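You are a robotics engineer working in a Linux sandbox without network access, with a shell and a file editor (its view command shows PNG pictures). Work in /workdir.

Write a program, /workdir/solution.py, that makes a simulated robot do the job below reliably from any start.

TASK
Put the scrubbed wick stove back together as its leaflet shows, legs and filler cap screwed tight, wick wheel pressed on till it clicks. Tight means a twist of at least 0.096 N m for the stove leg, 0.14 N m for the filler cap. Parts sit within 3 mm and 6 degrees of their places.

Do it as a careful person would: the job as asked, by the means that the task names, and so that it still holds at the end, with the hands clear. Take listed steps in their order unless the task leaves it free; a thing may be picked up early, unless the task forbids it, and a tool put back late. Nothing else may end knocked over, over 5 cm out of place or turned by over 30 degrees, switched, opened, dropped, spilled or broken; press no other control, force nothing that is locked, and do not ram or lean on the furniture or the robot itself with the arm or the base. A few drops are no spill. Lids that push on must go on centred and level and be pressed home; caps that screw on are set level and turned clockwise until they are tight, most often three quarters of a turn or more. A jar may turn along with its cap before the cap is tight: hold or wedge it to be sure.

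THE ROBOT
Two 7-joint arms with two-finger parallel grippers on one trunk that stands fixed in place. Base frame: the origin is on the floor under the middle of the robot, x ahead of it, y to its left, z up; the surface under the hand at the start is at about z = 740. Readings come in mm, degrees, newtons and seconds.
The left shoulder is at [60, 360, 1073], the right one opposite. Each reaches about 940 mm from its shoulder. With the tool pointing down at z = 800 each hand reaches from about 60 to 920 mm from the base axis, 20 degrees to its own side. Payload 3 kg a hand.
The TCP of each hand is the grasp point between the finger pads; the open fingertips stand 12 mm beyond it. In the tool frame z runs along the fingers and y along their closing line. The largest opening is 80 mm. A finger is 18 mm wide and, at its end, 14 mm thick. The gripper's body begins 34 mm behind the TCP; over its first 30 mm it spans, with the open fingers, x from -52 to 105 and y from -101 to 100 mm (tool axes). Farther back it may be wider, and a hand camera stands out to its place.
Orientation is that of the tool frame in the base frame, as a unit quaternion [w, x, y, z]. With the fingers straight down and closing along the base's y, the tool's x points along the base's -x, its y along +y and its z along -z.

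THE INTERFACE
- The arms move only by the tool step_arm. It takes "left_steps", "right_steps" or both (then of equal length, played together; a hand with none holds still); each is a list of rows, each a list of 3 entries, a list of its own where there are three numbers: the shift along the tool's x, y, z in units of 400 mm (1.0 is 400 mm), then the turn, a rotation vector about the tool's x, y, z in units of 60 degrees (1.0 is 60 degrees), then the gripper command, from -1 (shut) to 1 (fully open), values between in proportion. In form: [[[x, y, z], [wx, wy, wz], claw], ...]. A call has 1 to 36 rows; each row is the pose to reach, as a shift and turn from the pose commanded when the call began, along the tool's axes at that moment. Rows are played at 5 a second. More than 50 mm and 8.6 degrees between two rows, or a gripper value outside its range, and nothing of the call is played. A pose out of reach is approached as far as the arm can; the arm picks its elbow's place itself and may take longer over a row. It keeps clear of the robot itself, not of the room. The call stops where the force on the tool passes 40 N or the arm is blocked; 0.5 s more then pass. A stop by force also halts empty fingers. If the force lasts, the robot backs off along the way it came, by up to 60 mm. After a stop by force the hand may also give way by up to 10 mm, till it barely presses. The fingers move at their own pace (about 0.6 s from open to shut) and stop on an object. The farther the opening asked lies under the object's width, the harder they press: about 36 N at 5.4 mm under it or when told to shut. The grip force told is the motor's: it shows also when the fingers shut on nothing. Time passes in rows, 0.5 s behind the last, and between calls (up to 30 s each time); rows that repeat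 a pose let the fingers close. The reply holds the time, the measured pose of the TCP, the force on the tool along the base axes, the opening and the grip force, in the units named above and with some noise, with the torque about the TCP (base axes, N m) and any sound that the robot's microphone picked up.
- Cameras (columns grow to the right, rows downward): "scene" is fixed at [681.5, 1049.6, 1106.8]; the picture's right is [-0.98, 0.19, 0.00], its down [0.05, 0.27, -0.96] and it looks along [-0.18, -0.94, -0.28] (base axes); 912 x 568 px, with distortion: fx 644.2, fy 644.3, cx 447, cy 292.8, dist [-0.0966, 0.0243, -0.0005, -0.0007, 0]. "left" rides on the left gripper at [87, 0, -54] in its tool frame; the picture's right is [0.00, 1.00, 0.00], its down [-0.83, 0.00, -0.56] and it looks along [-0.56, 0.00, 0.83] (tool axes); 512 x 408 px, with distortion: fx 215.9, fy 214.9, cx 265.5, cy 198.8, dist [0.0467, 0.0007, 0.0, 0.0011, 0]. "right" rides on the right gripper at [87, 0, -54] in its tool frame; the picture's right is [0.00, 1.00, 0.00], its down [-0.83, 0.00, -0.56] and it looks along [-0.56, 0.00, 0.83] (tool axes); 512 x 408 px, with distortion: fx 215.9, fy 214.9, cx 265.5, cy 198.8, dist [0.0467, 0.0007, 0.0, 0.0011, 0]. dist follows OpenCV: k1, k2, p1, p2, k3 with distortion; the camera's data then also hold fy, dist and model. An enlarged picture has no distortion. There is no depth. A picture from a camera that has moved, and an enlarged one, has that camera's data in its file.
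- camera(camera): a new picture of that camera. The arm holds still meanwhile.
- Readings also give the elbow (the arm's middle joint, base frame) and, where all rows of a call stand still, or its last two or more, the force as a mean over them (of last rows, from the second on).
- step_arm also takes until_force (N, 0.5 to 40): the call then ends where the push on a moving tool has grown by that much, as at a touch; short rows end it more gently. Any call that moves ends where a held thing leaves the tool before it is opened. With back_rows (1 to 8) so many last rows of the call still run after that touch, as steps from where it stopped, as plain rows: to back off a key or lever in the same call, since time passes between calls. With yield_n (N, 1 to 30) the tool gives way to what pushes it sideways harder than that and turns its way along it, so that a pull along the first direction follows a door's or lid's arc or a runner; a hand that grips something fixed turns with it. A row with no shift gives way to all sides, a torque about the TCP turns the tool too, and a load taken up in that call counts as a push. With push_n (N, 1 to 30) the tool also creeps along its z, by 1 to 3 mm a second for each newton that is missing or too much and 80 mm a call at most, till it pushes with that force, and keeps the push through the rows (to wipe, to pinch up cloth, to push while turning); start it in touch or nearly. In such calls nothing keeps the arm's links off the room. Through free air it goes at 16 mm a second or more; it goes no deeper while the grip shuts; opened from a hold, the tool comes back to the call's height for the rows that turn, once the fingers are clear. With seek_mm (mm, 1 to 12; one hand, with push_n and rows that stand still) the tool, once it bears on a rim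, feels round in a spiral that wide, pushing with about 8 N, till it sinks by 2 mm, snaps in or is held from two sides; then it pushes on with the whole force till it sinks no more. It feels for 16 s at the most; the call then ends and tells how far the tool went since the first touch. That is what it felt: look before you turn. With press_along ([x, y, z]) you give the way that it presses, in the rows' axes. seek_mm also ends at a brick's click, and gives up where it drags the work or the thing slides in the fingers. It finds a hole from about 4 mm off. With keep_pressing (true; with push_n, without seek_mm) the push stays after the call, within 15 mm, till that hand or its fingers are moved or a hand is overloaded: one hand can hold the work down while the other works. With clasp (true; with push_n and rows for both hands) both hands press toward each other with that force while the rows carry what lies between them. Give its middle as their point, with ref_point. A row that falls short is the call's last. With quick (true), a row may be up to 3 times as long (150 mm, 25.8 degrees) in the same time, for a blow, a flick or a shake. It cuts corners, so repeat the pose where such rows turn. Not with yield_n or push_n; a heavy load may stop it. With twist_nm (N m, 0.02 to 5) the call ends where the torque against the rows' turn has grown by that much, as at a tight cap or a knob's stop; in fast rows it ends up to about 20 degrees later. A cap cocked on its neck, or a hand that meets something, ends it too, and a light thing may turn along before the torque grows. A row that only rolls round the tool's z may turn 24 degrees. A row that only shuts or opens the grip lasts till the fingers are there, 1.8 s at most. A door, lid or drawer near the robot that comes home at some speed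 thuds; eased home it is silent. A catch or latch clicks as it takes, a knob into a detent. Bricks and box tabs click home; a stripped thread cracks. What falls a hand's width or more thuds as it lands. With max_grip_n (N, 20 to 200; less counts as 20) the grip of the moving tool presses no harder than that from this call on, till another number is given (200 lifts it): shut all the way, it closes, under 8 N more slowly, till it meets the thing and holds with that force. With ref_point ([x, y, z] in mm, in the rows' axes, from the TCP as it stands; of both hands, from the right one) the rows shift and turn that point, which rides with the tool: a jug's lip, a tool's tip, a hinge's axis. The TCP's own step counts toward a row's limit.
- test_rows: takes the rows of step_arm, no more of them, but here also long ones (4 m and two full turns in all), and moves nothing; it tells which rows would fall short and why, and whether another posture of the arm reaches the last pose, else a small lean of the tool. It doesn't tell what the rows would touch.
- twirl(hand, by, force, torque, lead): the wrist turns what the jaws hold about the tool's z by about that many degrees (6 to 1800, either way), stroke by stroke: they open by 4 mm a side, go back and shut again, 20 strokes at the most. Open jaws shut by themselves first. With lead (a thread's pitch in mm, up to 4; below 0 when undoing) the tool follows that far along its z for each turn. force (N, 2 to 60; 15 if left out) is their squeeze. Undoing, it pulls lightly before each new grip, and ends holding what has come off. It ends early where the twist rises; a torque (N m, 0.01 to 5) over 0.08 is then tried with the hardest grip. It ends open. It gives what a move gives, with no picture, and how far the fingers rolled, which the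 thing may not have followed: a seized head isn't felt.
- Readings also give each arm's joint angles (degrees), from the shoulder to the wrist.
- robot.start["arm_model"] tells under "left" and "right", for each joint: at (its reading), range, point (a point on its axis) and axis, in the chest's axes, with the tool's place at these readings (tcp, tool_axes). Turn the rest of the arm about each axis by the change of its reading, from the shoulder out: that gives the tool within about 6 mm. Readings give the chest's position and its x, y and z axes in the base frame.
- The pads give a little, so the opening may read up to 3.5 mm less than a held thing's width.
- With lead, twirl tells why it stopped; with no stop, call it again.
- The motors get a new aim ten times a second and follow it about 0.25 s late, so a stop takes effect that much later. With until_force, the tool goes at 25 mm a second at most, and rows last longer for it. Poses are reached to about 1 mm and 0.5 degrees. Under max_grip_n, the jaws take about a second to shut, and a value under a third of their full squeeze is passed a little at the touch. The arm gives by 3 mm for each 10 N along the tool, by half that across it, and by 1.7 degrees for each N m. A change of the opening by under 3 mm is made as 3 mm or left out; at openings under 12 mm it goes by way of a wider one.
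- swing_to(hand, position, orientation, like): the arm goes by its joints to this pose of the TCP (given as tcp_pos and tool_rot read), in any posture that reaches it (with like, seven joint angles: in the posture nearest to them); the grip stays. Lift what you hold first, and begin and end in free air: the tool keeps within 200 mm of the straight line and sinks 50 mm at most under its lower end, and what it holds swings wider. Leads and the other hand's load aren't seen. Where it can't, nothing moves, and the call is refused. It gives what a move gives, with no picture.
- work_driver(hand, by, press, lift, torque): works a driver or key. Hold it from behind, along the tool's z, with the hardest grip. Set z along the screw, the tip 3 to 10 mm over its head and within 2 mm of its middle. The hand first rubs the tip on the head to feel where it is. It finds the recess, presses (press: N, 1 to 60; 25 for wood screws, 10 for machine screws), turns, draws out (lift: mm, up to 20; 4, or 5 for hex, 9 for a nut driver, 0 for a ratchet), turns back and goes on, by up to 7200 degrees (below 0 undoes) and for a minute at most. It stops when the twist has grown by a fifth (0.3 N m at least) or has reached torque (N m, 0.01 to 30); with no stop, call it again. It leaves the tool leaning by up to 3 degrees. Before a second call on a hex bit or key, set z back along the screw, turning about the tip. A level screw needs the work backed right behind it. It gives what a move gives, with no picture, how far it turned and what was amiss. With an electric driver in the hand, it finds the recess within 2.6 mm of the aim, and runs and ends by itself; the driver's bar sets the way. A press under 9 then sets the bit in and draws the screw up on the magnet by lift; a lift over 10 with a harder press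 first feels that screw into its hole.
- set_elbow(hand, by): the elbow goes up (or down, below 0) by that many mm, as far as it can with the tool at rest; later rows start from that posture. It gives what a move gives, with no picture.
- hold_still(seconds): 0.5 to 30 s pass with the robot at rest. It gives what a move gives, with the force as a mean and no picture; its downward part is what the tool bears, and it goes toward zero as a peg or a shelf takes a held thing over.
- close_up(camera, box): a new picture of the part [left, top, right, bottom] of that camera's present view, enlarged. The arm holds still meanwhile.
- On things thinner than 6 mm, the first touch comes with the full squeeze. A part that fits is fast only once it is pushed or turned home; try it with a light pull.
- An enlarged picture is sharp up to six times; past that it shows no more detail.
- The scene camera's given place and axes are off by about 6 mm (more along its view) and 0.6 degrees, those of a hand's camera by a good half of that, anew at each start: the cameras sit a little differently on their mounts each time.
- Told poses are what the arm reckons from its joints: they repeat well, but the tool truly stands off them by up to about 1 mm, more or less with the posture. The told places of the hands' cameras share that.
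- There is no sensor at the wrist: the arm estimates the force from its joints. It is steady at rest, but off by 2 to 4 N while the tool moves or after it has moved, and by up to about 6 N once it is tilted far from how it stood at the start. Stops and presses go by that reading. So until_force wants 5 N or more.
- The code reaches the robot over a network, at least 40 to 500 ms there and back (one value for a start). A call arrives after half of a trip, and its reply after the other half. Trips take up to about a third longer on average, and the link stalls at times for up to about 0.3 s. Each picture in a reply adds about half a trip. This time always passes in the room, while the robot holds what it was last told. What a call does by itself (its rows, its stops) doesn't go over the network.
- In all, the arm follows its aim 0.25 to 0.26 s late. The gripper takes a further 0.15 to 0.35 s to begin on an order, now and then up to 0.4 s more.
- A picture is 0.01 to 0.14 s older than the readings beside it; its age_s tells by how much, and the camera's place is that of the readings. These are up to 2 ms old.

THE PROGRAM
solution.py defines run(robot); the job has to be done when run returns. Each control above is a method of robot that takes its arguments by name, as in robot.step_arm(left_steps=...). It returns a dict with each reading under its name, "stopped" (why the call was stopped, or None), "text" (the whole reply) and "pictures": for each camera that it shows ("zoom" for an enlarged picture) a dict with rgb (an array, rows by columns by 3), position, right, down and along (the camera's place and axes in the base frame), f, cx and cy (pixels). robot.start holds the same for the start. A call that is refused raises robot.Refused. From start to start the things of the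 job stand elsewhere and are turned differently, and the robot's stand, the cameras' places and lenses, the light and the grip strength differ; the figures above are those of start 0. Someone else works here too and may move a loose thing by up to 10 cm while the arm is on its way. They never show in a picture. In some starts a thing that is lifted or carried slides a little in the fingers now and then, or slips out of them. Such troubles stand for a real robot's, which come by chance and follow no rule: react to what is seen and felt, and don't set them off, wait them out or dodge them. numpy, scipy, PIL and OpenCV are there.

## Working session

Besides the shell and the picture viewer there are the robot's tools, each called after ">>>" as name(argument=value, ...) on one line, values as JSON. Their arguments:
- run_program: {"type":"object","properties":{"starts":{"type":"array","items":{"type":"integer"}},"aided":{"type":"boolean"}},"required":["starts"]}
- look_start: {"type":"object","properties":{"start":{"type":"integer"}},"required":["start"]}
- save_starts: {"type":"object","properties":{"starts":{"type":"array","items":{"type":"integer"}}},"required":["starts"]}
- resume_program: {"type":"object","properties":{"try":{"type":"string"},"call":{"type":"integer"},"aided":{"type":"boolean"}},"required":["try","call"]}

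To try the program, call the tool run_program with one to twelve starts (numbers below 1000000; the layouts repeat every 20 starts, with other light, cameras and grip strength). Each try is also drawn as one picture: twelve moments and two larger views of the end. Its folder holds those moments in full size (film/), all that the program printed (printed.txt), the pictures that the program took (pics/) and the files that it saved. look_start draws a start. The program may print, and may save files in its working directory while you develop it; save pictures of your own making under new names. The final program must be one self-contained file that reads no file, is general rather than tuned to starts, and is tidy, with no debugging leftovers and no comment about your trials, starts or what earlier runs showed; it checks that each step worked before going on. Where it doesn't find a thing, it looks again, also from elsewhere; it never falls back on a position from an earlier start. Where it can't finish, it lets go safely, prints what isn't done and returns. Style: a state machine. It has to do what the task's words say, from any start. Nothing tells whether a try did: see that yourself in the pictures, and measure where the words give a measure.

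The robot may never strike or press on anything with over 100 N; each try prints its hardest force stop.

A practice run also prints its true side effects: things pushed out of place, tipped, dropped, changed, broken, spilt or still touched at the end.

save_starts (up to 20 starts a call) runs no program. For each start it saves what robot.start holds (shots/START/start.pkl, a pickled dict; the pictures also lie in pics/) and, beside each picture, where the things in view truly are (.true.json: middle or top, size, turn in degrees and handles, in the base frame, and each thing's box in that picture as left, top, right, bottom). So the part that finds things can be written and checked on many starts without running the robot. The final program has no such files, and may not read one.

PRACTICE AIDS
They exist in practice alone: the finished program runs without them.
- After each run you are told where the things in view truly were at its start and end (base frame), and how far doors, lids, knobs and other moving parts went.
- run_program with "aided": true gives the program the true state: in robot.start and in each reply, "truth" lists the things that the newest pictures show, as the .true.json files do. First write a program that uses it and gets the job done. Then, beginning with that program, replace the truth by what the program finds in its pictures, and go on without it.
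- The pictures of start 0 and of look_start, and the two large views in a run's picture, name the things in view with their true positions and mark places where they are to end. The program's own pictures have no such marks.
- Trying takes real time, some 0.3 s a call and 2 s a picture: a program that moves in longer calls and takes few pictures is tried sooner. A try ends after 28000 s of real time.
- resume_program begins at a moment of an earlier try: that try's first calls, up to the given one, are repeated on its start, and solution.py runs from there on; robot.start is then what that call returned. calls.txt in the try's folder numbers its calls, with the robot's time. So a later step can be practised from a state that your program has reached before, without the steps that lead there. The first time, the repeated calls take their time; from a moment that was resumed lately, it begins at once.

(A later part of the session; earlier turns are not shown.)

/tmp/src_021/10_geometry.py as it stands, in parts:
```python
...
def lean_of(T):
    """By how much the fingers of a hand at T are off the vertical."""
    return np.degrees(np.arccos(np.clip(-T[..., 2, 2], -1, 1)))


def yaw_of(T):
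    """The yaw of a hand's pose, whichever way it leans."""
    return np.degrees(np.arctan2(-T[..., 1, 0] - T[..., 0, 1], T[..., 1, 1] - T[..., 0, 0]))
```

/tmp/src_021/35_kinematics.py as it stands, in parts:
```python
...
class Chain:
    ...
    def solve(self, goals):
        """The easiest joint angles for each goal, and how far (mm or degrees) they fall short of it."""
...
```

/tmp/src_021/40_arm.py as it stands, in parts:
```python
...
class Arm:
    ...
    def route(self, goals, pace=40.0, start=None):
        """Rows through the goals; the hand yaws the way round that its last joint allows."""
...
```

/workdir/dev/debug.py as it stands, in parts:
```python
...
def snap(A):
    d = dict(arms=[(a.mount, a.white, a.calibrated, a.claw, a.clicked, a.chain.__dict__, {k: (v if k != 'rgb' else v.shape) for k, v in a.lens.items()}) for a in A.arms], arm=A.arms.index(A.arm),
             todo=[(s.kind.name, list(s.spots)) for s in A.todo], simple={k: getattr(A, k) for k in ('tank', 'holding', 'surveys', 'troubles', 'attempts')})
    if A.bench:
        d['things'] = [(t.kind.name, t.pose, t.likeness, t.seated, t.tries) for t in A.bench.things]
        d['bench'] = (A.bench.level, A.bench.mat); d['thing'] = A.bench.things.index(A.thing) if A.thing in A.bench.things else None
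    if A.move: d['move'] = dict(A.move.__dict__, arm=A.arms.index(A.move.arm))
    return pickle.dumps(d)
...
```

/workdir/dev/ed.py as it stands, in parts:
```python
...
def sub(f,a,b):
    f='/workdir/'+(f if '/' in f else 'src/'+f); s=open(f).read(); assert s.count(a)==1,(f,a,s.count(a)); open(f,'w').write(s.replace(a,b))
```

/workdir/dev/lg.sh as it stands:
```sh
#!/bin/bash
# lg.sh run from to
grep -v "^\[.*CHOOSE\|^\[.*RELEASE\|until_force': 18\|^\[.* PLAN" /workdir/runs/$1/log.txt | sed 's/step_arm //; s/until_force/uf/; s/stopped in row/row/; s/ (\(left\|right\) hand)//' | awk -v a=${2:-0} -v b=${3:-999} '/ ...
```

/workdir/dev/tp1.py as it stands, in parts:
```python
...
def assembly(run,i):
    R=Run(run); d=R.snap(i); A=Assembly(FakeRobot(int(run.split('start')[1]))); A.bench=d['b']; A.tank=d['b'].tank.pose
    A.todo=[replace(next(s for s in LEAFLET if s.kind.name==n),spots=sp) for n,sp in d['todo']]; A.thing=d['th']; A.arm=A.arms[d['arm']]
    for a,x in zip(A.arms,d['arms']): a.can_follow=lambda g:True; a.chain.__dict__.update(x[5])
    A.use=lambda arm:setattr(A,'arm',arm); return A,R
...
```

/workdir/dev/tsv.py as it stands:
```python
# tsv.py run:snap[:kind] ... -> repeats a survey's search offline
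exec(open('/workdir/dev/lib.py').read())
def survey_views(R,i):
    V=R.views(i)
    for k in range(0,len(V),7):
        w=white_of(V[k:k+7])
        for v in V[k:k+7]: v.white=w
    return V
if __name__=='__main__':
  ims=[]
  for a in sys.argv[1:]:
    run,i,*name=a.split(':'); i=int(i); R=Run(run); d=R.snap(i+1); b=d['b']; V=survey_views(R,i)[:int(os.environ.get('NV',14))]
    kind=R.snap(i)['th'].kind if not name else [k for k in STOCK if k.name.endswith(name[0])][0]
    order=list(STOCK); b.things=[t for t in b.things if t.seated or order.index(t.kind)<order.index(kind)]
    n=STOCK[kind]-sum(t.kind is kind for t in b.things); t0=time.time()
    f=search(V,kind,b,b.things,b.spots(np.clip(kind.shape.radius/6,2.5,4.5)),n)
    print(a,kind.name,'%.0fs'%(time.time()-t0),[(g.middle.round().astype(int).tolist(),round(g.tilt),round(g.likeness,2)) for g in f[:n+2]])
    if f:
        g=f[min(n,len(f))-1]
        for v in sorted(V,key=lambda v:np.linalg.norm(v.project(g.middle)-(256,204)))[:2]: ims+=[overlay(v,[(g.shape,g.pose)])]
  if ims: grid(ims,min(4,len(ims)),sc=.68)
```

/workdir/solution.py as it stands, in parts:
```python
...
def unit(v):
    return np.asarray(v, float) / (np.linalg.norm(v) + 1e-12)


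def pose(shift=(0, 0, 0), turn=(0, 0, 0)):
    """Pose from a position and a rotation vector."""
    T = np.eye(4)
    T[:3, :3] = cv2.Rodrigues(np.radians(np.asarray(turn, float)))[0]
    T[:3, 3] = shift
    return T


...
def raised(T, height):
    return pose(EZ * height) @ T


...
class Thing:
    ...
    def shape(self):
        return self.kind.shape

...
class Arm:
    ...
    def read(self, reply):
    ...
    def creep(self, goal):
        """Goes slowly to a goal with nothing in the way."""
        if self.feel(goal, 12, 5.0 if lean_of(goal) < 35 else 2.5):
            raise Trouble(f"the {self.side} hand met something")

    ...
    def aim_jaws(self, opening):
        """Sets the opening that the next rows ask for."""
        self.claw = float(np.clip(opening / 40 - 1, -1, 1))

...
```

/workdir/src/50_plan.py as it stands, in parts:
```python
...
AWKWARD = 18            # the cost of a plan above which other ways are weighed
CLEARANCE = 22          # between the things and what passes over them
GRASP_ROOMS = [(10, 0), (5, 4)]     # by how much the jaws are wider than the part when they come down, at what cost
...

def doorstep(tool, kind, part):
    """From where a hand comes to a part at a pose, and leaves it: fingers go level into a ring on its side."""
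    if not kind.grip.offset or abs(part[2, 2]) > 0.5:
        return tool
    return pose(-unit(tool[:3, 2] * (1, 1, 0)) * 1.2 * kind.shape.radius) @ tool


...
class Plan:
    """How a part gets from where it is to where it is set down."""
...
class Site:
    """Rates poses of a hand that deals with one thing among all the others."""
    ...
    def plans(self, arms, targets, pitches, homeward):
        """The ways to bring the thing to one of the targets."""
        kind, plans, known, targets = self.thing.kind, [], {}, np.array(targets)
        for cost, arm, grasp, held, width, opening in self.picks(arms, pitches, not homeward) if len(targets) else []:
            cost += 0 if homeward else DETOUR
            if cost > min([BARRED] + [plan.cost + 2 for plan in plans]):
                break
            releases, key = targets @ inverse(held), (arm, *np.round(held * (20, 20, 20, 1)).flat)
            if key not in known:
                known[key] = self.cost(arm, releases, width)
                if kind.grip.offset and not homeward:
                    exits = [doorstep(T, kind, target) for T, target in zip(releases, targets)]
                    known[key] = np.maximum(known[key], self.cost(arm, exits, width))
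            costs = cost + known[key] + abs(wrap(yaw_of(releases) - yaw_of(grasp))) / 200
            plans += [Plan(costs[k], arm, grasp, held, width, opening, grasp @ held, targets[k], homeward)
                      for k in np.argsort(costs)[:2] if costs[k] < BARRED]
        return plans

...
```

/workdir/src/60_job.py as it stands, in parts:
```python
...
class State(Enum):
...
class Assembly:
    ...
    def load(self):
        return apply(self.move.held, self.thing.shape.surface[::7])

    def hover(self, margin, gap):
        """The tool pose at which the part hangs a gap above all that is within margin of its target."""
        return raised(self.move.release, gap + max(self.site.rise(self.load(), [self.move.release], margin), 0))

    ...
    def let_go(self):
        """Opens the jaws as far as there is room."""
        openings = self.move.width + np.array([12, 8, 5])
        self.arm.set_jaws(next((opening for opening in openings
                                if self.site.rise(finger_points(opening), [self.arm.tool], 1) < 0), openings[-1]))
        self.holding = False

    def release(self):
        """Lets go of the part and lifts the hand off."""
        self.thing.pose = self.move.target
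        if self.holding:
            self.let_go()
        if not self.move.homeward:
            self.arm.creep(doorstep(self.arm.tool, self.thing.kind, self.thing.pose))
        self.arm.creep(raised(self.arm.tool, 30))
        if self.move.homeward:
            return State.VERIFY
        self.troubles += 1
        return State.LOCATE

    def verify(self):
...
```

```bash
cd /workdir; W=200 dev/lg.sh 023_start54 | grep -v "test_rows\|set_elbow\|stove True"; ls runs/023_start54/film
```

```text
[0] #1622 t0 r21 LOCATE pot stand
    at [ 647.39 -176.49  766.43] by [ -0.13   0.02 -16.84] tilt 179.9 like 0.80 52s
    right cost 30.6 yaw 137>140 lean 45>60 home False -> PICK
[2] #1631 t3611 r101 PICK pot stand
    last look [ 0.19  0.36 -0.  ] width 9.2 joints [ 16.  28.   5. 126. -90.  41. -37.]
[3] #1640 t3665 r125 CARRY pot stand
    #1644 in hand: shift [ 1.28 -0.19  1.42] turn [-1.28  0.4   1.16] support 0.62
[4] #1644 t3673 r138 SEAT pot stand
    #1647 in hand: shift [-0.22 -0.04 -0.04] turn [-0.06  0.3   0.02] support 0.64
    #1649 {'uf': 7} p[594.2, -286.4, 835.3] F[3.5, -1.9, -1.7] w9.2 
    left -0.2 side [-0.25  0.01] F [ 3.5 -1.9 -1.7]
[6] #1653 t3694 r216 LOCATE pot stand
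    #1654 {} p[673.4, -259.6, 973.4] F[4.1, 0.0, 1.0] w79.7 heard: thud
  !!!! the pot stand is not where it was
[7] #1657 t3702 r269 RECOVER pot stand
    #1659 {'uf': 25} p[588.5, -259.5, 1033.8] F[3.0, 0.4, 1.4] w79.7 
[8] #1659 t3736 r291 SURVEY 
    t stand [584, -293, 766] 180 l0.92 134s
[10] #1690 t3806 r446 LOCATE pot stand
    at [ 583.8  -293.48  767.13] by [-0.36 -0.09  1.03] tilt 179.5 like 0.84 38s
    right cost 22.4 yaw 15>120 lean 45>60 home False -> PICK
[12] #1695 t3812 r507 PICK pot stand
    last look [ 0.34 -0.02 -0.  ] width 8.1 joints [14. 46.  2. 91. -1. 88.  0.]
[13] #1704 t3866 r528 CARRY pot stand
    #1708 in hand: shift [ 1.01 -0.04  2.19] turn [-1.54  0.09  0.65] support 0.49
[14] #1708 t3874 r539 SEAT pot stand
    #1711 in hand: shift [-0.15 -0.06  0.63] turn [-0.53 -0.05  0.41] support 0.59
    #1713 {'uf': 7} p[626.1, -189.4, 835.7] F[4.2, 0.2, -1.7] w8.1 
    left -0.0 side [0.53 0.98] F [ 4.2  0.2 -1.7]
[16] #1717 t3896 r604 LOCATE pot stand
  !!!! the pot stand is not where it was
[17] #1721 t3904 r647 RECOVER pot stand
    #1723 {'uf': 25} p[616.8, -167.5, 1049.5] F[3.7, 1.6, 1.3] w79.8 
[18] #1723 t3939 r667 SURVEY 
    t stand [700, -335, 764] 0 l0.90 47s
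[20] #1754 t3996 r727 LOCATE pot stand
    at [ 699.48 -334.92  766.29] by [-0.28 -0.23  2.  ] tilt 0.0 like 0.87 8s
    right cost 4.0 yaw -11>1 lean 0>0 home True -> PICK
[22] #1759 t4005 r737 PICK pot stand
    last look [-0.1  -0.76 -0.  ] width 51.8 joints [ -0.  36.  -4. 109.   4.  35.   5.]
[23] #1767 t4026 r757 CARRY pot stand
    #1770 in hand: shift [0.4  0.05 0.04] turn [ 0.04  0.47 -0.26] support 0.61
[24] #1770 t4033 r765 SEAT pot stand
    #1773 in hand: shift [-0.09  0.05 -0.01] turn [-0.   -0.2   0.32] support 0.48
    #1775 {'uf': 7} p[555.5, -21.0, 969.6] F[3.8, 0.1, -2.6] w51.8 
    left -0.1 side [-0.62  0.04] F [ 3.8  0.1 -2.6]
[26] #1777 t4042 r777 VERIFY pot stand
    sits [  0.27   0.36 189.88] tilt 0.0 support 0.75 CHOOSE
[28] #1781 t4048 r783 FINISH pot stand
END 4052.3 765
00_3568s.png
01_3568s.png
02_3756s.png
03_3756s.png
04_3756s.png
05_3756s.png
06_3958s.png
07_3958s.png
08_3958s.png
09_3958s.png
10_4052s.png
11_4052s.png
```

```bash
cd /workdir; python - <<'E'
exec(open('/workdir/dev/ed.py').read())
sub('50_plan.py','''def doorstep(tool, kind, part):
    """From where a hand comes to a part at a pose, and leaves it: fingers go level into a ring on its side."""
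    if not kind.grip.offset or abs(part[2, 2]) > 0.5:
        return tool
    return pose(-unit(tool[:3, 2] * (1, 1, 0)) * 1.2 * kind.shape.radius) @ tool
''','''def doorstep(tool, kind, part, radii=1.0):
    """From where a hand comes to a part at a pose, and leaves it: fingers go level into a ring on its side."""
    if not kind.grip.offset or abs(part[2, 2]) > 0.5:
        return tool
    return pose(-unit(tool[:3, 2] * (1, 1, 0)) * radii * kind.shape.radius) @ tool
''')
sub('50_plan.py','exits = [doorstep(T, kind, target) for','exits = [doorstep(T, kind, target, BACKING) for')
sub('50_plan.py','CLEARANCE = 22 ','BACKING = 1.8           # in radii, how far the hand backs away from a ring that leans on it and sinks\nCLEARANCE = 22 ')
sub('60_job.py','''        self.thing.pose = self.move.target
        if self.holding:
            self.let_go()
        if not self.move.homeward:
            self.arm.creep(doorstep(self.arm.tool, self.thing.kind, self.thing.pose))
        self.arm.creep(raised(self.arm.tool, 30))
        if self.move.homeward:
            return State.VERIFY
        self.troubles += 1
        return State.LOCATE
''','''        arm, thing = self.arm, self.thing
        thing.pose = self.move.target
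        if self.holding:
            self.let_go()
        away = doorstep(arm.tool, thing.kind, thing.pose, BACKING)
        sinking = away is not arm.tool
        if sinking:
            arm.aim_jaws(arm.opening + 30)
            arm.creep(away)
        arm.creep(raised(arm.tool, 30))
        if self.move.homeward:
            return State.VERIFY
        self.troubles += 1
        return State.SURVEY if sinking else State.LOCATE
''')
E
LIMIT=7 python dev/build.py runs/021_start54 331; awk 'length>120{print FILENAME": "FNR": "length}' src/*.py; python -m pyflakes solution.py 2>&1 | head
```

```text
resume at call 1622 LOCATE
src/20_parts.py: 36: 125
src/32_bench.py: 107: 122
src/32_bench.py: 155: 127
src/32_bench.py: 216: 122
src/60_job.py: 207: 122
python3.13: No module named pyflakes
```

>>> resume_program(try="021_start54", call=1622)

```text
start 54: the program ran to its end; ended at 3904 s after 115 calls; force stops 0; side effects: none; picture: runs/024_start54/film.png
truly, at the start (base frame, mm): brass wick holder middle [430.0, 164.0, 760.0], turned 21.0 degrees; brass wick holder middle [484.0, 317.0, 770.0], turned 7.0 degrees; brass wick holder middle [578.0, 240.0, 770.0], turned -119.0 degrees; brass wick holder middle [569.0, 210.0, 770.0], turned -32.0 degrees; brass wick holder middle [526.0, 491.0, 760.0], turned -25.0 degrees; brass wick holder middle [533.0, 393.0, 770.0], turned -76.0 degrees; wick trough middle [525.0, -155.0, 762.0], turned -90.0 degrees; narrow flame sleeve middle [796.0, 72.0, 785.0], turned -132.0 degrees; wide flame sleeve middle [728.0, 173.0, 786.0], turned -90.0 degrees; chimney jacket middle [725.0, -100.0, 798.0], turned -90.0 degrees; flame spreader middle [447.0, -284.0, 762.0], turned 119.0 degrees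; stove top plate middle [720.0, 436.0, 757.0], turned 129.0 degrees; pot stand middle [693.0, -329.0, 766.0], turned 94.0 degrees; fuel strainer middle [447.0, -384.0, 761.0], turned 58.0 degrees; stove leg middle [495.0, 350.0, 823.0], turned -90.0 degrees; stove leg middle [495.0, 400.0, 823.0], turned -90.0 degrees
truly, at the end (base frame, mm): brass wick holder middle [585.0, 63.0, 822.0], turned 25.0 degrees; brass wick holder middle [586.0, 26.0, 822.0], turned -121.0 degrees; brass wick holder middle [553.0, 81.0, 822.0], turned 146.0 degrees; brass wick holder middle [522.0, 26.0, 822.0], turned -53.0 degrees; brass wick holder middle [554.0, 7.0, 822.0], turned -72.0 degrees; wick trough middle [553.0, 44.0, 834.0], turned -90.0 degrees; narrow flame sleeve middle [553.0, 43.0, 861.0], turned 51.0 degrees; wide flame sleeve middle [553.0, 44.0, 862.0], turned -42.0 degrees; chimney jacket middle [553.0, 44.0, 874.0], turned -112.0 degrees; flame spreader middle [554.0, 44.0, 901.0], turned 120.0 degrees; stove top plate middle [553.0, 44.0, 945.0], turned 150.0 degrees; pot stand middle [552.0, 44.0, 956.0], turned -149.0 degrees; stove leg middle [643.0, 46.0, 875.0], turned -87.0 degrees; stove leg middle [510.0, -34.0, 875.0], turned -83.0 degrees; stove leg middle [507.0, 122.0, 875.0], turned -83.0 degrees; filler cap middle [470.0, 43.0, 820.0], turned 20.0 degrees
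carry: stopped in row 24 (right hand): the arm was blocked; the commanded pose is now the measured one
```

```bash
cd /workdir; W=200 dev/lg.sh 024_start54 | grep -v "test_rows\|stove True"; sed -n 1,26p runs/024_start54/all.txt | cut -c1-240
```

```text
[0] #1622 t0 r26 LOCATE pot stand
    at [ 647.46 -176.41  766.33] by [ -0.05   0.1  -16.93] tilt 180.0 like 0.84 54s
    right cost 32.1 yaw 137>40 lean 45>60 home False -> PICK
[2] #1629 t3611 r105 PICK pot stand
    last look [-0.05  0.   -0.  ] width 9.2 joints [ 16.  28.   5. 127. -91.  41. -37.]
[3] #1638 t3665 r133 CARRY pot stand
    #1639 {} p[579.2, -166.3, 872.3] F[1.3, 2.6, -4.0] w9.2 the right forearm leant on something, up to 90 N | hardest press of base, trunk or arm so far: 43 N | stops so far: 1 | row 24: the arm was 
  !!!! row 24: the arm was blocked; the commanded pose is now the measured one
[4] #1639 t3671 r140 RECOVER pot stand
[5] #1639 t3671 r140 CARRY pot stand
    #1640 {} p[599.0, -228.4, 902.6] F[-0.1, -0.2, -2.1] w9.2 hardest press of base, trunk or arm so far: 43 N | stops so far: 1
    #1641 set_elbow {'hand': 'right', 'by': 11.42} p[598.6, -228.4, 902.3] F[0.4, 0.0, -2.1] w9.2 hardest press of base, trunk or arm so far: 43 N | stops so far: 1
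    #1642 {'uf': 12} p[599.1, -227.7, 812.8] F[1.7, 0.3, -1.6] w9.2 hardest press of base, trunk or arm so far: 43 N | stops so far: 1
    #1643 {'uf': 12} p[598.4, -228.6, 792.8] F[-0.3, -1.3, -0.6] w9.2 hardest press of base, trunk or arm so far: 43 N | stops so far: 1
    #1644 in hand: shift [0.79 0.1  1.09] turn [-0.78  1.67  0.46] support 0.62
[6] #1644 t3687 r163 SEAT pot stand
    #1645 {'uf': 12} p[598.7, -227.9, 792.8] F[0.4, -0.1, -1.2] w9.2 hardest press of base, trunk or arm so far: 43 N | stops so far: 1
    #1646 {'uf': 12} p[599.0, -228.1, 783.1] F[1.0, -1.6, -0.8] w9.2 hardest press of base, trunk or arm so far: 43 N | stops so far: 1
    #1647 in hand: shift [-0.3   0.19 -0.  ] turn [-0.04  0.44 -0.07] support 0.60
    #1648 {'uf': 12} p[598.5, -227.3, 782.0] F[1.1, -1.0, -1.6] w9.2 hardest press of base, trunk or arm so far: 43 N | stops so far: 1
    #1649 {'uf': 7} p[599.2, -227.7, 778.6] F[2.4, 0.4, 0.1] w9.2 hardest press of base, trunk or arm so far: 43 N | stops so far: 1
    left -0.4 side [0.15 0.27] F [2.4 0.4 0.1]
    #1650 {} p[599.2, -227.8, 778.5] F[2.3, 0.6, 1.9] w19.2 hardest press of base, trunk or arm so far: 43 N | stops so far: 1
    #1651 {'uf': 12} p[598.7, -227.8, 808.1] F[1.9, 0.9, -0.3] w19.2 hardest press of base, trunk or arm so far: 43 N | stops so far: 1
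[8] #1651 t3698 r177 LOCATE pot stand
    #1652 {} p[670.7, -194.2, 948.6] F[2.1, 0.6, -0.8] w79.8 hardest press of base, trunk or arm so far: 43 N | stops so far: 1
    #1654 {} p[664.2, -269.0, 947.6] F[1.8, -0.9, 2.1] w79.8 hardest press of base, trunk or arm so far: 43 N | stops so far: 1
    at [ 647.47 -175.57  766.68] by [0.01 0.83 0.35] tilt 179.7 like 0.85 48s
    right cost 27.7 yaw -43>40 lean 45>60 home False -> PICK
[10] #1657 t3703 r248 PICK pot stand
    #1658 {} p[695.9, -122.7, 935.0] F[3.3, -0.8, 2.2] w17.4 hardest press of base, trunk or arm so far: 43 N | stops so far: 1
    #1659 {'uf': 12} p[695.7, -123.9, 845.7] F[5.1, -0.5, 3.3] w17.4 hardest press of base, trunk or arm so far: 43 N | stops so far: 1
    #1660 {'uf': 12} p[696.3, -123.2, 811.2] F[3.2, -0.6, 1.5] w17.4 hardest press of base, trunk or arm so far: 43 N | stops so far: 1
    #1662 {'uf': 12} p[696.0, -123.8, 803.1] F[2.6, 0.3, 3.1] w17.4 hardest press of base, trunk or arm so far: 43 N | stops so far: 1
    #1663 {'uf': 12} p[696.7, -124.0, 778.7] F[3.4, -1.9, 2.8] w17.4 hardest press of base, trunk or arm so far: 43 N | stops so far: 1
    #1664 {'uf': 12} p[695.8, -123.1, 778.8] F[3.7, -2.0, 1.6] w17.4 hardest press of base, trunk or arm so far: 43 N | stops so far: 1
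    #1665 {} p[696.0, -123.5, 778.6] F[5.0, -2.0, 2.1] w9.1 hardest press of base, trunk or arm so far: 43 N | stops so far: 1
    last look [0.24 0.05 0.  ] width 9.1 joints [ 6. 63.  8. 63. 28. 85. 44.]
[11] #1666 t3760 r272 CARRY pot stand
    #1667 {} p[575.9, -176.5, 865.6] F[3.1, 3.2, -3.4] w9.2 hardest press of base, trunk or arm so far: 43 N | stops so far: 1
    #1668 set_elbow {'hand': 'right', 'by': 8.25} p[575.9, -175.9, 865.7] F[1.0, 2.8, -2.8] w9.2 hardest press of base, trunk or arm so far: 43 N | stops so far: 1
    #1669 {'uf': 12} p[575.9, -178.6, 849.2] F[1.9, 3.2, -2.6] w9.2 hardest press of base, trunk or arm so far: 43 N | stops so far: 1
    #1670 in hand: shift [1.9  0.05 1.85] turn [-1.71  0.33  1.6 ] support 0.65
[12] #1670 t3768 r282 SEAT pot stand
    #1671 {'uf': 12} p[576.8, -176.8, 849.2] F[1.0, 3.7, -2.8] w9.2 hardest press of base, trunk or arm so far: 43 N | stops so far: 1
    #1672 {'uf': 12} p[576.7, -176.5, 839.8] F[1.9, 2.9, -2.1] w9.2 hardest press of base, trunk or arm so far: 43 N | stops so far: 1
    #1673 in hand: shift [-0.16 -0.09 -0.07] turn [-0.12  0.27 -0.08] support 0.63
    #1674 {'uf': 12} p[576.2, -177.6, 837.9] F[2.6, 1.8, -3.3] w9.2 hardest press of base, trunk or arm so far: 43 N | stops so far: 1
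    #1675 {'uf': 7} p[576.7, -176.7, 835.5] F[3.0, 1.9, -2.0] w9.2 hardest press of base, trunk or arm so far: 43 N | stops so far: 1
    left 0.6 side [0.03 0.07] F [ 3.   1.9 -2. ]
    #1676 {} p[576.6, -176.6, 835.2] F[1.9, 2.3, 0.5] w19.2 hardest press of base, trunk or arm so far: 43 N | stops so far: 1
    #1677 {'uf': 12} p[506.9, -231.7, 835.6] F[2.5, 3.5, -0.6] w49.1 hardest press of base, trunk or arm so far: 43 N | stops so far: 1
    #1678 {'uf': 12} p[447.4, -276.1, 835.7] F[2.1, 3.5, 1.4] w49.1 hardest press of base, trunk or arm so far: 43 N | stops so far: 1
    #1679 {'uf': 12} p[447.6, -276.1, 865.3] F[1.5, 3.7, 0.7] w49.1 hardest press of base, trunk or arm so far: 43 N | stops so far: 1
[14] #1679 t3794 r334 SURVEY 
    #1680 {} p[538.5, -53.4, 1082.4] F[3.4, 0.2, 0.6] w79.9 hardest press of base, trunk or arm so far: 43 N | stops so far: 1
    #1682 {} p[556.6, -223.6, 1083.1] F[3.3, -0.5, 1.4] w79.9 hardest press of base, trunk or arm so far: 43 N | stops so far: 1
    #1684 {} p[537.3, -394.1, 1082.9] F[2.4, 0.7, 2.1] w79.9 hardest press of base, trunk or arm so far: 43 N | stops so far: 1
    #1686 {} p[567.4, -433.1, 1082.5] F[2.0, 0.2, 1.1] w79.9 hardest press of base, trunk or arm so far: 43 N | stops so far: 1
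    #1688 {} p[676.8, -362.8, 1084.1] F[3.7, -2.1, 2.3] w79.9 hardest press of base, trunk or arm so far: 43 N | stops so far: 1
    #1690 {} p[676.6, -173.3, 1082.9] F[3.2, -1.1, 2.3] w79.9 hardest press of base, trunk or arm so far: 43 N | stops so far: 1
    #1692 {} p[676.8, 6.3, 1082.8] F[1.7, -0.7, 1.2] w79.9 hardest press of base, trunk or arm so far: 43 N | stops so far: 1
    #1694 {} p[450.1, -375.4, 1279.6] F[3.6, -1.7, 1.0] w79.9 hardest press of base, trunk or arm so far: 43 N | stops so far: 1
    #1695 {} p[530.2, 143.5, 1088.8] F[-0.8, 1.2, 0.0] w79.9 hardest press of base, trunk or arm so far: 43 N | stops so far: 1
    #1697 {} p[551.6, 315.5, 1090.0] F[-1.3, -0.5, 0.2] w79.9 hardest press of base, trunk or arm so far: 43 N | stops so far: 1
    #1699 {} p[530.7, 485.2, 1089.4] F[-0.3, -0.4, -0.3] w79.9 hardest press of base, trunk or arm so far: 43 N | stops so far: 1
    #1701 {} p[560.6, 605.4, 1090.0] F[-1.3, 0.2, -0.8] w79.9 hardest press of base, trunk or arm so far: 43 N | stops so far: 1
    #1703 {} p[672.3, 453.7, 1088.6] F[-0.4, -1.1, 1.3] w79.9 hardest press of base, trunk or arm so far: 43 N | stops so far: 1
    #1705 {} p[670.1, 265.5, 1090.5] F[0.2, 1.3, 0.6] w79.9 hardest press of base, trunk or arm so far: 43 N | stops so far: 1
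    #1707 {} p[670.2, 85.4, 1090.6] F[0.1, -0.1, -0.7] w79.9 hardest press of base, trunk or arm so far: 43 N | stops so far: 1
    t stand [554, -277, 765] 0 l0.93 47s
    #1709 {} p[449.4, 465.2, 1280.2] F[0.7, -1.6, 0.3] w79.9 hardest press of base, trunk or arm so far: 43 N | stops so far: 1
[16] #1709 t3849 r394 LOCATE pot stand
    #1710 {} p[525.0, -277.8, 946.0] F[2.8, -1.9, 2.8] w79.9 hardest press of base, trunk or arm so far: 43 N | stops so far: 1
    #1712 {} p[577.5, -296.0, 947.5] F[1.7, 0.8, 1.9] w79.9 hardest press of base, trunk or arm so far: 43 N | stops so far: 1
    at [ 554.12 -277.42  766.29] by [-0.07 -0.03  1.44] tilt 0.0 like 0.94 9s
    right cost 4.1 yaw 76>61 lean 0>0 home True -> PICK
[18] #1714 t3858 r404 PICK pot stand
    #1715 {} p[617.7, -293.4, 933.2] F[2.4, -0.5, 1.9] w60.1 hardest press of base, trunk or arm so far: 43 N | stops so far: 1
    #1716 {'uf': 12} p[617.6, -293.6, 810.9] F[2.7, 0.6, 3.6] w60.1 hardest press of base, trunk or arm so far: 43 N | stops so far: 1
    #1718 {'uf': 12} p[617.4, -294.7, 802.8] F[3.2, -2.6, 4.4] w60.1 hardest press of base, trunk or arm so far: 43 N | stops so far: 1
    #1719 {'uf': 12} p[618.8, -293.7, 778.1] F[3.9, -1.0, 2.2] w60.1 hardest press of base, trunk or arm so far: 43 N | stops so far: 1
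    #1720 {'uf': 12} p[617.9, -293.7, 778.1] F[4.2, -0.4, 1.9] w60.1 hardest press of base, trunk or arm so far: 43 N | stops so far: 1
    #1721 {} p[618.0, -294.3, 778.2] F[0.5, -1.4, 2.9] w51.8 hardest press of base, trunk or arm so far: 43 N | stops so far: 1
    last look [ 0.7  -0.33 -0.  ] width 51.8 joints [ -1.  28.   7. 124.  -8.  28. -63.]
[19] #1722 t3876 r423 CARRY pot stand
    #1723 {} p[611.0, 12.0, 1002.7] F[1.5, -0.5, -1.9] w51.8 hardest press of base, trunk or arm so far: 43 N | stops so far: 1
    #1724 {'uf': 12} p[611.6, 11.8, 990.1] F[4.3, -0.9, -2.3] w51.8 hardest press of base, trunk or arm so far: 43 N | stops so far: 1
    #1725 in hand: shift [0.24 0.08 0.29] turn [ 0.16  0.33 -0.3 ] support 0.56
[20] #1725 t3882 r432 SEAT pot stand
    #1726 {'uf': 12} p[610.6, 12.5, 994.0] F[3.9, -0.5, -3.4] w51.8 hardest press of base, trunk or arm so far: 43 N | stops so far: 1
    #1727 {'uf': 12} p[610.5, 12.2, 976.5] F[1.3, -1.0, -1.2] w51.8 hardest press of base, trunk or arm so far: 43 N | stops so far: 1
    #1728 in hand: shift [-0.11  0.23  0.11] turn [-0.29 -0.17  0.06] support 0.62
    #1729 {'uf': 12} p[611.9, 12.1, 976.6] F[3.1, -1.0, -1.3] w51.8 hardest press of base, trunk or arm so far: 43 N | stops so far: 1
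    #1730 {'uf': 7} p[610.6, 12.0, 969.6] F[4.0, -1.3, -0.7] w51.8 hardest press of base, trunk or arm so far: 43 N | stops so far: 1
    left 0.1 side [-0.32 -0.28] F [ 4.  -1.3 -0.7]
    #1731 {} p[609.5, 12.1, 969.5] F[3.2, -2.3, 1.5] w62.9 hardest press of base, trunk or arm so far: 43 N | stops so far: 1
    #1732 {'uf': 12} p[609.2, 12.5, 999.4] F[3.2, -0.5, 2.2] w62.9 hardest press of base, trunk or arm so far: 43 N | stops so far: 1
[22] #1732 t3892 r447 VERIFY pot stand
    #1733 {} p[526.5, -3.3, 1090.8] F[3.1, -0.6, 1.1] w62.9 hardest press of base, trunk or arm so far: 43 N | stops so far: 1
    #1735 {} p[564.5, 36.3, 1101.8] F[2.5, -0.7, 1.1] w62.9 hardest press of base, trunk or arm so far: 43 N | stops so far: 1
    sits [ -0.75  -0.05 189.95] tilt 0.0 support 0.78 CHOOSE
[24] #1736 t3898 r453 FINISH pot stand
    #1737 {} p[449.1, -374.6, 1280.7] F[2.4, -1.5, 1.4] w62.9 hardest press of base, trunk or arm so far: 43 N | stops so far: 1
END 3904.2 432
1623 step_arm right 14 {} t 3605.4 real 29 [627.1, -183.3, 946.7] [3.4, -0.7, 2.7] [0.12, 0.24, 0.07] 79.7 [11.7, 22.3, 6.3, 105.2, -3.0, 64.8, -0.7] None
1625 step_arm right 23 {} t 3610.7 real 34 [668.4, -183.4, 947.4] [1.9, 0.2, 2.4] [-0.07, 0.27, 0.18] 79.7 [-3.9, 20.4, 22.1, 114.6, -23.7, 38.9, -126.1] None
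1630 step_arm right 8 {} t 3643.9 real 107 [598.7, -228.5, 935.7] [2.3, 1.4, 0.7] [0.0, 0.32, 0.03] 16.7 [13.6, 10.0, 7.3, 132.3, -74.5, 42.4, -55.7] None
1631 step_arm right 36 {'until_force': 12} t 3651.7 real 112 [599.2, -228.6, 846.6] [2.2, -1.9, 1.9] [0.18, 0.28, 0.2] 16.7 [14.8, 22.2, 5.6, 129.0, -85.4, 41.1, -42.7] None
1632 step_arm right 16 {'until_force': 12} t 3655.5 real 115 [599.0, -228.6, 810.7] [3.0, 0.6, 2.7] [0.09, 0.29, -0.01] 16.7 [15.4, 27.3, 4.9, 127.1, -89.8, 40.7, -37.9] None
1634 step_arm right 5 {'until_force': 12} t 3657.2 real 117 [599.2, -227.7, 802.7] [0.8, 0.5, 2.5] [0.06, 0.22, 0.1] 16.7 [15.6, 28.6, 4.9, 126.3, -90.0, 41.0, -37.0] None
1635 step_arm right 11 {'until_force': 12} t 3660.0 real 121 [598.7, -228.4, 778.0] [0.1, 0.6, 2.6] [0.06, 0.18, 0.11] 16.7 [16.0, 32.2, 4.3, 124.7, -92.4, 41.0, -34.0] None
1636 step_arm right 2 {'until_force': 12} t 3661.0 real 122 [598.7, -228.6, 778.9] [0.4, 0.3, 1.6] [0.03, 0.12, 0.1] 16.7 [16.1, 32.0, 4.2, 125.0, -93.6, 40.8, -33.2] None
1637 step_arm right 4 {} t 3662.7 real 129 [598.5, -228.5, 778.8] [0.3, 0.7, 0.8] [-0.11, 0.26, 0.21] 9.2 [16.1, 32.0, 4.2, 125.0, -93.6, 40.8, -33.4] None
1638 step_arm right 7 {'until_force': 18} t 3664.7 real 133 [599.0, -228.9, 804.2] [1.4, 0.5, -2.2] [-0.26, 0.46, 0.02] 9.2 [15.7, 28.2, 4.6, 126.7, -90.6, 40.9, -36.9] None
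1639 step_arm right 24 {} t 3670.8 real 140 [579.2, -166.3, 872.3] [1.3, 2.6, -4.0] [-0.04, 0.23, 0.11] 9.2 [-65.1, 69.2, 69.6, 131.5, -162.7, 21.1, 81.5] stopped in row 24 (right hand): the arm was blocked; the commanded pose is now the me
1640 step_arm right 20 {} t 3675.4 real 146 [599.0, -228.4, 902.6] [-0.1, -0.2, -2.1] [-0.16, 0.27, 0.26] 9.2 [-18.2, 18.6, 40.8, 131.2, -85.9, 50.6, -49.4] None
1641 set_elbow right 0 {'hand': 'right', 'by': 11.42} t 3676.9 real 148 [598.6, -228.4, 902.3] [0.4, 0.0, -2.1] [-0.12, 0.22, 0.2] 9.2 [10.2, 14.4, 10.6, 131.7, -80.6, 42.4, -49.8] None
1642 step_arm right 36 {'until_force': 12} t 3684.7 real 159 [599.1, -227.7, 812.8] [1.7, 0.3, -1.6] [-0.1, 0.41, 0.04] 9.2 [11.7, 27.1, 8.7, 127.3, -91.3, 42.0, -37.9] None
1643 step_arm right 9 {'until_force': 12} t 3687.1 real 162 [598.4, -228.6, 792.8] [-0.3, -1.3, -0.6] [0.0, 0.43, 0.3] 9.2 [12.2, 30.1, 8.2, 126.1, -93.4, 42.5, -34.8] None
1645 step_arm right 2 {'until_force': 12} t 3688.4 real 164 [598.7, -227.9, 792.8] [0.4, -0.1, -1.2] [-0.11, 0.37, 0.24] 9.2 [11.3, 29.8, 8.3, 126.2, -93.3, 40.1, -36.1] None
1646 step_arm right 6 {'until_force': 12} t 3690.2 real 167 [599.0, -228.1, 783.1] [1.0, -1.6, -0.8] [0.06, 0.38, 0.16] 9.2 [11.5, 31.3, 8.1, 125.4, -94.4, 40.2, -34.9] None
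1648 step_arm right 2 {'until_force': 12} t 3691.5 real 169 [598.5, -227.3, 782.0] [1.1, -1.0, -1.6] [0.0, 0.36, 0.13] 9.2 [11.6, 31.5, 8.1, 125.3, -94.4, 40.3, -34.9] None
1649 step_arm right 3 {'until_force': 7} t 3692.7 real 172 [599.2, -227.7, 778.6] [2.4, 0.4, 0.1] [0.03, 0.43, 0.06] 9.2 [11.3, 31.9, 8.1, 125.0, -94.3, 39.7, -35.2] None
1650 step_arm right 4 {} t 3694.5 real 175 [599.2, -227.8, 778.5] [2.3, 0.6, 1.9] [0.01, 0.25, 0.12] 19.2 [11.3, 31.9, 8.1, 125.0, -94.3, 39.7, -35.2] None
1651 step_arm right 14 {'until_force': 12} t 3697.9 real 177 [598.7, -227.8, 808.1] [1.9, 0.9, -0.3] [-0.03, 0.13, -0.05] 19.2 [10.8, 27.5, 8.6, 127.1, -91.1, 39.4, -38.8] None
1652 step_arm right 10 {} t 3700.6 real 179 [670.7, -194.2, 948.6] [2.1, 0.6, -0.8] [-0.11, 0.22, 0.09] 79.8 [-2.2, 21.1, 20.5, 112.1, -25.8, 44.3, -105.3] None
1654 step_arm right 9 {} t 3703.1 real 182 [664.2, -269.0, 947.6] [1.8, -0.9, 2.1] [-0.01, 0.17, 0.13] 79.8 [-11.0, 20.1, 19.6, 112.1, -1.9, 49.3, -91.2] None
1658 step_arm right 24 {} t 3739.6 real 252 [695.9, -122.7, 935.0] [3.3, -0.8, 2.2] [0.03, 0.1, 0.12] 17.4 [5.4, 50.7, 8.0, 64.7, 29.0, 93.5, 49.3] None
1659 step_arm right 36 {'until_force': 12} t 3747.4 real 257 [695.7, -123.9, 845.7] [5.1, -0.5, 3.3] [-0.12, 0.03, 0.38] 17.4 [5.9, 58.0, 7.6, 64.5, 28.4, 87.4, 45.5] None
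1660 step_arm right 15 {'until_force': 12} t 3751.0 real 260 [696.3, -123.2, 811.2] [3.2, -0.6, 1.5] [-0.11, 0.12, 0.31] 17.4 [6.2, 61.4, 7.6, 63.4, 28.2, 84.9, 44.1] None
```

```bash
cd /workdir; cat dev/tplan.py | head -30; cat > /tmp/q4.py <<'E'
exec(open('/workdir/dev/tp1.py').read().split("if __name__=='__main__':\n  for a in sys.argv[1:]:\n    run,i,*name=a.split(':'); i=int(i); A,R")[0])
A,R=assembly('024_start54',3); d=R.snap(3); m=Plan(**dict(d['move'],arm=A.arms[d['move']['arm']])); A.site=Site(A.bench,A.thing); arm=m.arm
arm.tool=raised(m.grasp,25); arm.joints=np.array([15.7, 28.2, 4.6, 126.7, -90.6, 40.9, -36.9]); A.move=m
way=A.way(arm,arm.tool,A.hover(20,14),A.load()); rows=arm.route(way,30)
J,s=arm.chain.solve(rows); print(arm.chain.range)
for T,j,x in zip(rows,J,s): print(T[:3,3].round(),'yaw %.0f lean %.0f'%(yaw_of(T),lean_of(T)),j.round(),round(x,1))
E
python /tmp/q4.py
```

```text
exec(open('/workdir/dev/lib.py').read())
import os
class FakeRobot:
    Refused=KeyError
    def __init__(s,n): s.start=pickle.load(open(f'/workdir/shots/{n%20}/start.pkl','rb'))
def bench_of(s):
    if isinstance(s,str):
        R=Run(s); i=[k for k,x in enumerate(R.snaps) if x[1]=='CHOOSE'][0]; return R.snap(i)['b'],int(s.split('start')[1])
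    D=load(s); views=D['surveyleft']+D['surveyright']; b=Bench(D['tankright'],views); fn=f'/tmp/all{s}.pkl'
    if not os.path.exists(fn):
        for kind,n in STOCK.items(): b.things+=search(views,kind,b,b.things,b.spots(np.clip(kind.shape.radius/6,2.5,4.5)),n)[:n]
        pickle.dump([(t.kind.name,t.pose,t.likeness) for t in b.things[1:]],open(fn,'wb'))
    else: b.things+=[Thing([k for k in STOCK if k.name==n][0],T,l) for n,T,l in pickle.load(open(fn,'rb'))]
    return b,s
if __name__=='__main__':
  for s in eval(sys.argv[1]):
    b,n=bench_of(s); tank=b.tank.pose; print('==',s,tank[:2,3].round(),(b.mat-tank[:2,3]).round().tolist())
    A=Assembly(FakeRobot(n)); A.bench=b; A.tank=tank
    for a in A.arms: a.can_follow=lambda g:True
    A.use=lambda arm:setattr(A,'arm',arm); st=State.CHOOSE; loops=0
    while A.todo:
        t0=time.time()
        if st is not State.LOCATE: A.choose(); loops=0
        A.site=Site(b,A.thing); th=A.thing
        try: st=A.plan()
        except Trouble as e: print('  !!',e,th.middle.round(),round(th.tilt)); st=None
        if st is State.LOCATE: print('  clear',A.thing.kind.name); continue
        if st is State.CHOOSE: print('  postponed',th.kind.name,th.middle.round(),A.move and round(A.move.cost,1)); continue
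        if st:
            m=A.move
[[-164.  164.]
 [ -99.   99.]
 [-164.  164.]
 [  36.  174.]
 [-164.  164.]
 [ -33.  179.]
 [-209.  119.]]
[ 599. -228.  828.] yaw 137 lean 45 [ 31.  25. -12. 128. -83.  35. -41.] 0.0
[ 599. -228.  853.] yaw 137 lean 45 [ 29.  21.  -9. 130. -81.  37. -44.] 0.0
[ 599. -228.  878.] yaw 137 lean 45 [ 27.  18.  -7. 131. -79.  38. -48.] 0.0
[ 599. -228.  902.] yaw 137 lean 45 [ 26.  14.  -6. 132. -77.  39. -51.] 0.0
[ 598. -225.  902.] yaw 132 lean 43 [ 25.  14.  -6. 133. -78.  35. -44.] 0.0
[ 596. -223.  886.] yaw 126 lean 41 [ 24.  15.  -7. 133. -83.  30. -34.] 0.0
[ 596. -221.  871.] yaw 123 lean 41 [ 25.  17.  -8. 132. -87.  27. -27.] 0.0
[ 595. -220.  856.] yaw 121 lean 40 [ 26.  19. -10. 131. -91.  24. -19.] 0.0
[ 594. -217.  856.] yaw 115 lean 39 [ 24.  19. -10. 131. -96.  20.  -9.] 0.0
[ 593. -214.  856.] yaw 110 lean 38 [  23.   19.   -9.  131. -102.   17.    2.] 0.0
[ 591. -211.  856.] yaw 105 lean 38 [  21.   20.   -8.  130. -109.   14.   15.] 0.0
[ 590. -209.  856.] yaw 99 lean 38 [ 72.  38. -57. 143. -25. -22. -42.] 0.0
[ 589. -206.  856.] yaw 94 lean 39 [ 56.  29. -35. 145.   4. -25. -69.] 0.0
[ 588. -203.  856.] yaw 88 lean 40 [ 40.  26. -19. 145.  10. -27. -73.] 5.4
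[ 586. -200.  856.] yaw 83 lean 41 [ 31.  26. -11. 146.   6. -27. -67.] 16.7
[ 585. -197.  856.] yaw 78 lean 43 [ 22.  26.  -4. 147.   2. -27. -60.] 27.1
[ 584. -194.  856.] yaw 72 lean 44 [ 11.  27.   5. 147.  -1. -27. -56.] 36.7
[ 582. -192.  856.] yaw 67 lean 47 [  3.  28.  12. 148.  -5. -27. -50.] 45.4
[ 581. -189.  856.] yaw 61 lean 49 [ -5.  30.  18. 148.  -9. -27. -45.] 53.2
[ 580. -186.  856.] yaw 56 lean 51 [-14.  33.  26. 148. -11. -27. -43.] 58.6
[ 579. -183.  856.] yaw 51 lean 54 [-29.  40.  41. 149.  -9. -27. -48.] 56.1
[ 577. -180.  856.] yaw 45 lean 57 [-48.  59.  60. 149.   2. -27. -70.] 51.9
[ 576. -177.  856.] yaw 40 lean 60 [  20.   18.   -3.  137.  146.   38. -164.] 0.0
```

```bash
cd /workdir; cat > /tmp/q5.py <<'E'
exec(open('/workdir/dev/tp1.py').read().split("if __name__=='__main__':\n  for a in sys.argv[1:]:\n    run,i,*name=a.split(':'); i=int(i); A,R")[0])
import re
n=0
for run in sorted(os.listdir('/workdir/runs')):
    if not run.startswith(('019','021','022','023','024')): continue
    R=Run(run); L={int(l.split()[0]):l for l in open(f'/workdir/runs/{run}/all.txt')}
    for i,s in enumerate(R.snaps):
        if s[1] not in('CARRY','PICK'): continue
        d=R.snap(i); mv=d['move']
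        if max(lean_of(mv['grasp']),lean_of(mv['target']@inverse(mv['held'])))<20 or (s[1]=='CARRY' and R.snaps[i-1][1]!='PICK'): continue
        A,_=assembly(run,i); m=A.move=Plan(**dict(dict(opening=20),**dict(mv,arm=A.arms[mv['arm']]))); arm=m.arm; A.site=Site(A.bench,A.thing)
        if s[1]=='CARRY': start,goal,load=raised(m.grasp,25),A.hover(20,14),A.load()
        else:
            ms=[x for x in R.meta if x['call']<=s[0] and x['side']==arm.side]
            if not ms or ms[-1]['call']<s[0]-15 or d['arm']!=R.snap(i-1)['arm']: continue
            start,goal,load=ms[-1]['tool'],m.grasp,np.zeros((0,3))
        arm.tool=start; arm.joints=arm.chain.solve([start])[0][0]
        rows=arm.route(A.way(arm,start,goal,load),30); J,sh=arm.chain.solve([start]+rows); n+=1
        jump=abs(np.diff(J,axis=0)).max()
        if jump>22 or sh.max()>1:
            k=min(c for c in L if c>s[0] and 'step_arm' in L[c]); real=np.array(eval(re.findall(r'\[[^\]]*\]',L[k])[-1]))
            print(run,i,s[1],A.thing.kind.name,'jump %.0f short %.0f'%(jump,sh.max()),'yaw %.0f>%.0f lean %.0f>%.0f'%(yaw_of(start),yaw_of(goal),lean_of(start),lean_of(goal)),J[-1].round(),real.round(),flush=True)
print(n)
E
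time python /tmp/q5.py
```

```text
019_start109 38 CARRY wick holder jump 32 short 0 yaw -179>-170 lean 46>45 [  20.   45.    9.   83.   20.   90. -148.] [  38.   39.  -16.   80.   33.  102. -153.]
019_start115 14 CARRY wick wheel jump 11 short 25 yaw -97>-130 lean 31>60 [ 72.  50. -12.  83. -46.  80. -47.] [ 35.  50.  41.  82. -77. 106. -42.]
019_start119 13 PICK wick wheel jump 8 short 19 yaw -140>-151 lean 12>45 [ 41. -24.  17. 168. -58.  47. -48.] [ 30. -26.  28. 170. -54.  44. -50.]
019_start123 23 CARRY filler cap jump 12 short 16 yaw -92>-11 lean 23>0 [ 41.   4.   3. 149.  -0.  27.  55.] [  3. -27.  35. 126.  16.  78.  42.]
019_start123 117 CARRY wick holder jump 104 short 0 yaw 32>60 lean 30>60 [ 47.  50.  -1.  74. -12. 115. -13.] [ 23.  52.  36.  71. -29. 127.   1.]
021_start42 13 CARRY fuel strainer jump 128 short 0 yaw 60>140 lean 28>45 [   6.   21.   -2.  142. -121.   34.  -20.] [  97.   85.  -58.  139.  122.   21. -194.]
021_start44 72 CARRY filler cap jump 55 short 37 yaw -60>-40 lean 31>60 [-20.  44.   3.  90.  19. 103.  18.] [-164.  -56.  135.   87.   43.  116.   -1.]
021_start47 94 PICK wick holder jump 50 short 66 yaw -120>-180 lean 5>46 [  18.  -23.   20.  168. -100.   20.  -46.] [  31.  -22.    8.  169. -100.   24.  -48.]
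021_start47 95 CARRY wick holder jump 40 short 0 yaw -180>-160 lean 46>45 [  20.   46.   12.   83.   25.   84. -139.] [   6.   50.   31.   83.   12.   81. -131.]
021_start51 15 PICK wick wheel jump 9 short 13 yaw -140>-160 lean 12>30 [  2. -23.  21. 168. -52.  15. -88.] [ 11. -22.  11. 169. -58.  18. -84.]
021_start51 16 CARRY wick wheel jump 18 short 6 yaw -160>-170 lean 30>30 [ 58.  26. -12. 119. -49.  28. -79.] [ 10.  14.  30. 139. -75.  32. -60.]
021_start51 52 PICK wick holder jump 11 short 112 yaw 140>-179 lean 5>31 [ 30. -38.  16. 168. -38.  19. -99.] [  -4.  -82.   90.  173.   85.   51. -174.]
021_start51 53 CARRY wick holder jump 50 short 0 yaw -179>-171 lean 31>60 [  18.   47.   11.   83.   25.  100. -149.] [-119.  -62.  128.   80.   62.  123. -169.]
021_start54 76 PICK wick holder jump 66 short 12 yaw -120>-180 lean 5>45 [  17.  -15.   13.  161. -109.   19.  -46.] [  13.  -15.   17.  161. -108.   18.  -46.]
021_start54 77 CARRY wick holder jump 42 short 0 yaw -180>-169 lean 45>45 [  15.   50.    8.   73.   17.   96. -150.] [  -3.   56.   36.   74.   -2.   94. -139.]
024_start54 3 CARRY pot stand jump 144 short 59 yaw 137>40 lean 45>60 [  20.   18.   -3.  137.  146.   38. -164.] [ -65.   69.   70.  132. -163.   21.   82.]
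123
real	0m36.482s
user	0m52.894s
sys	0m2.002s
```

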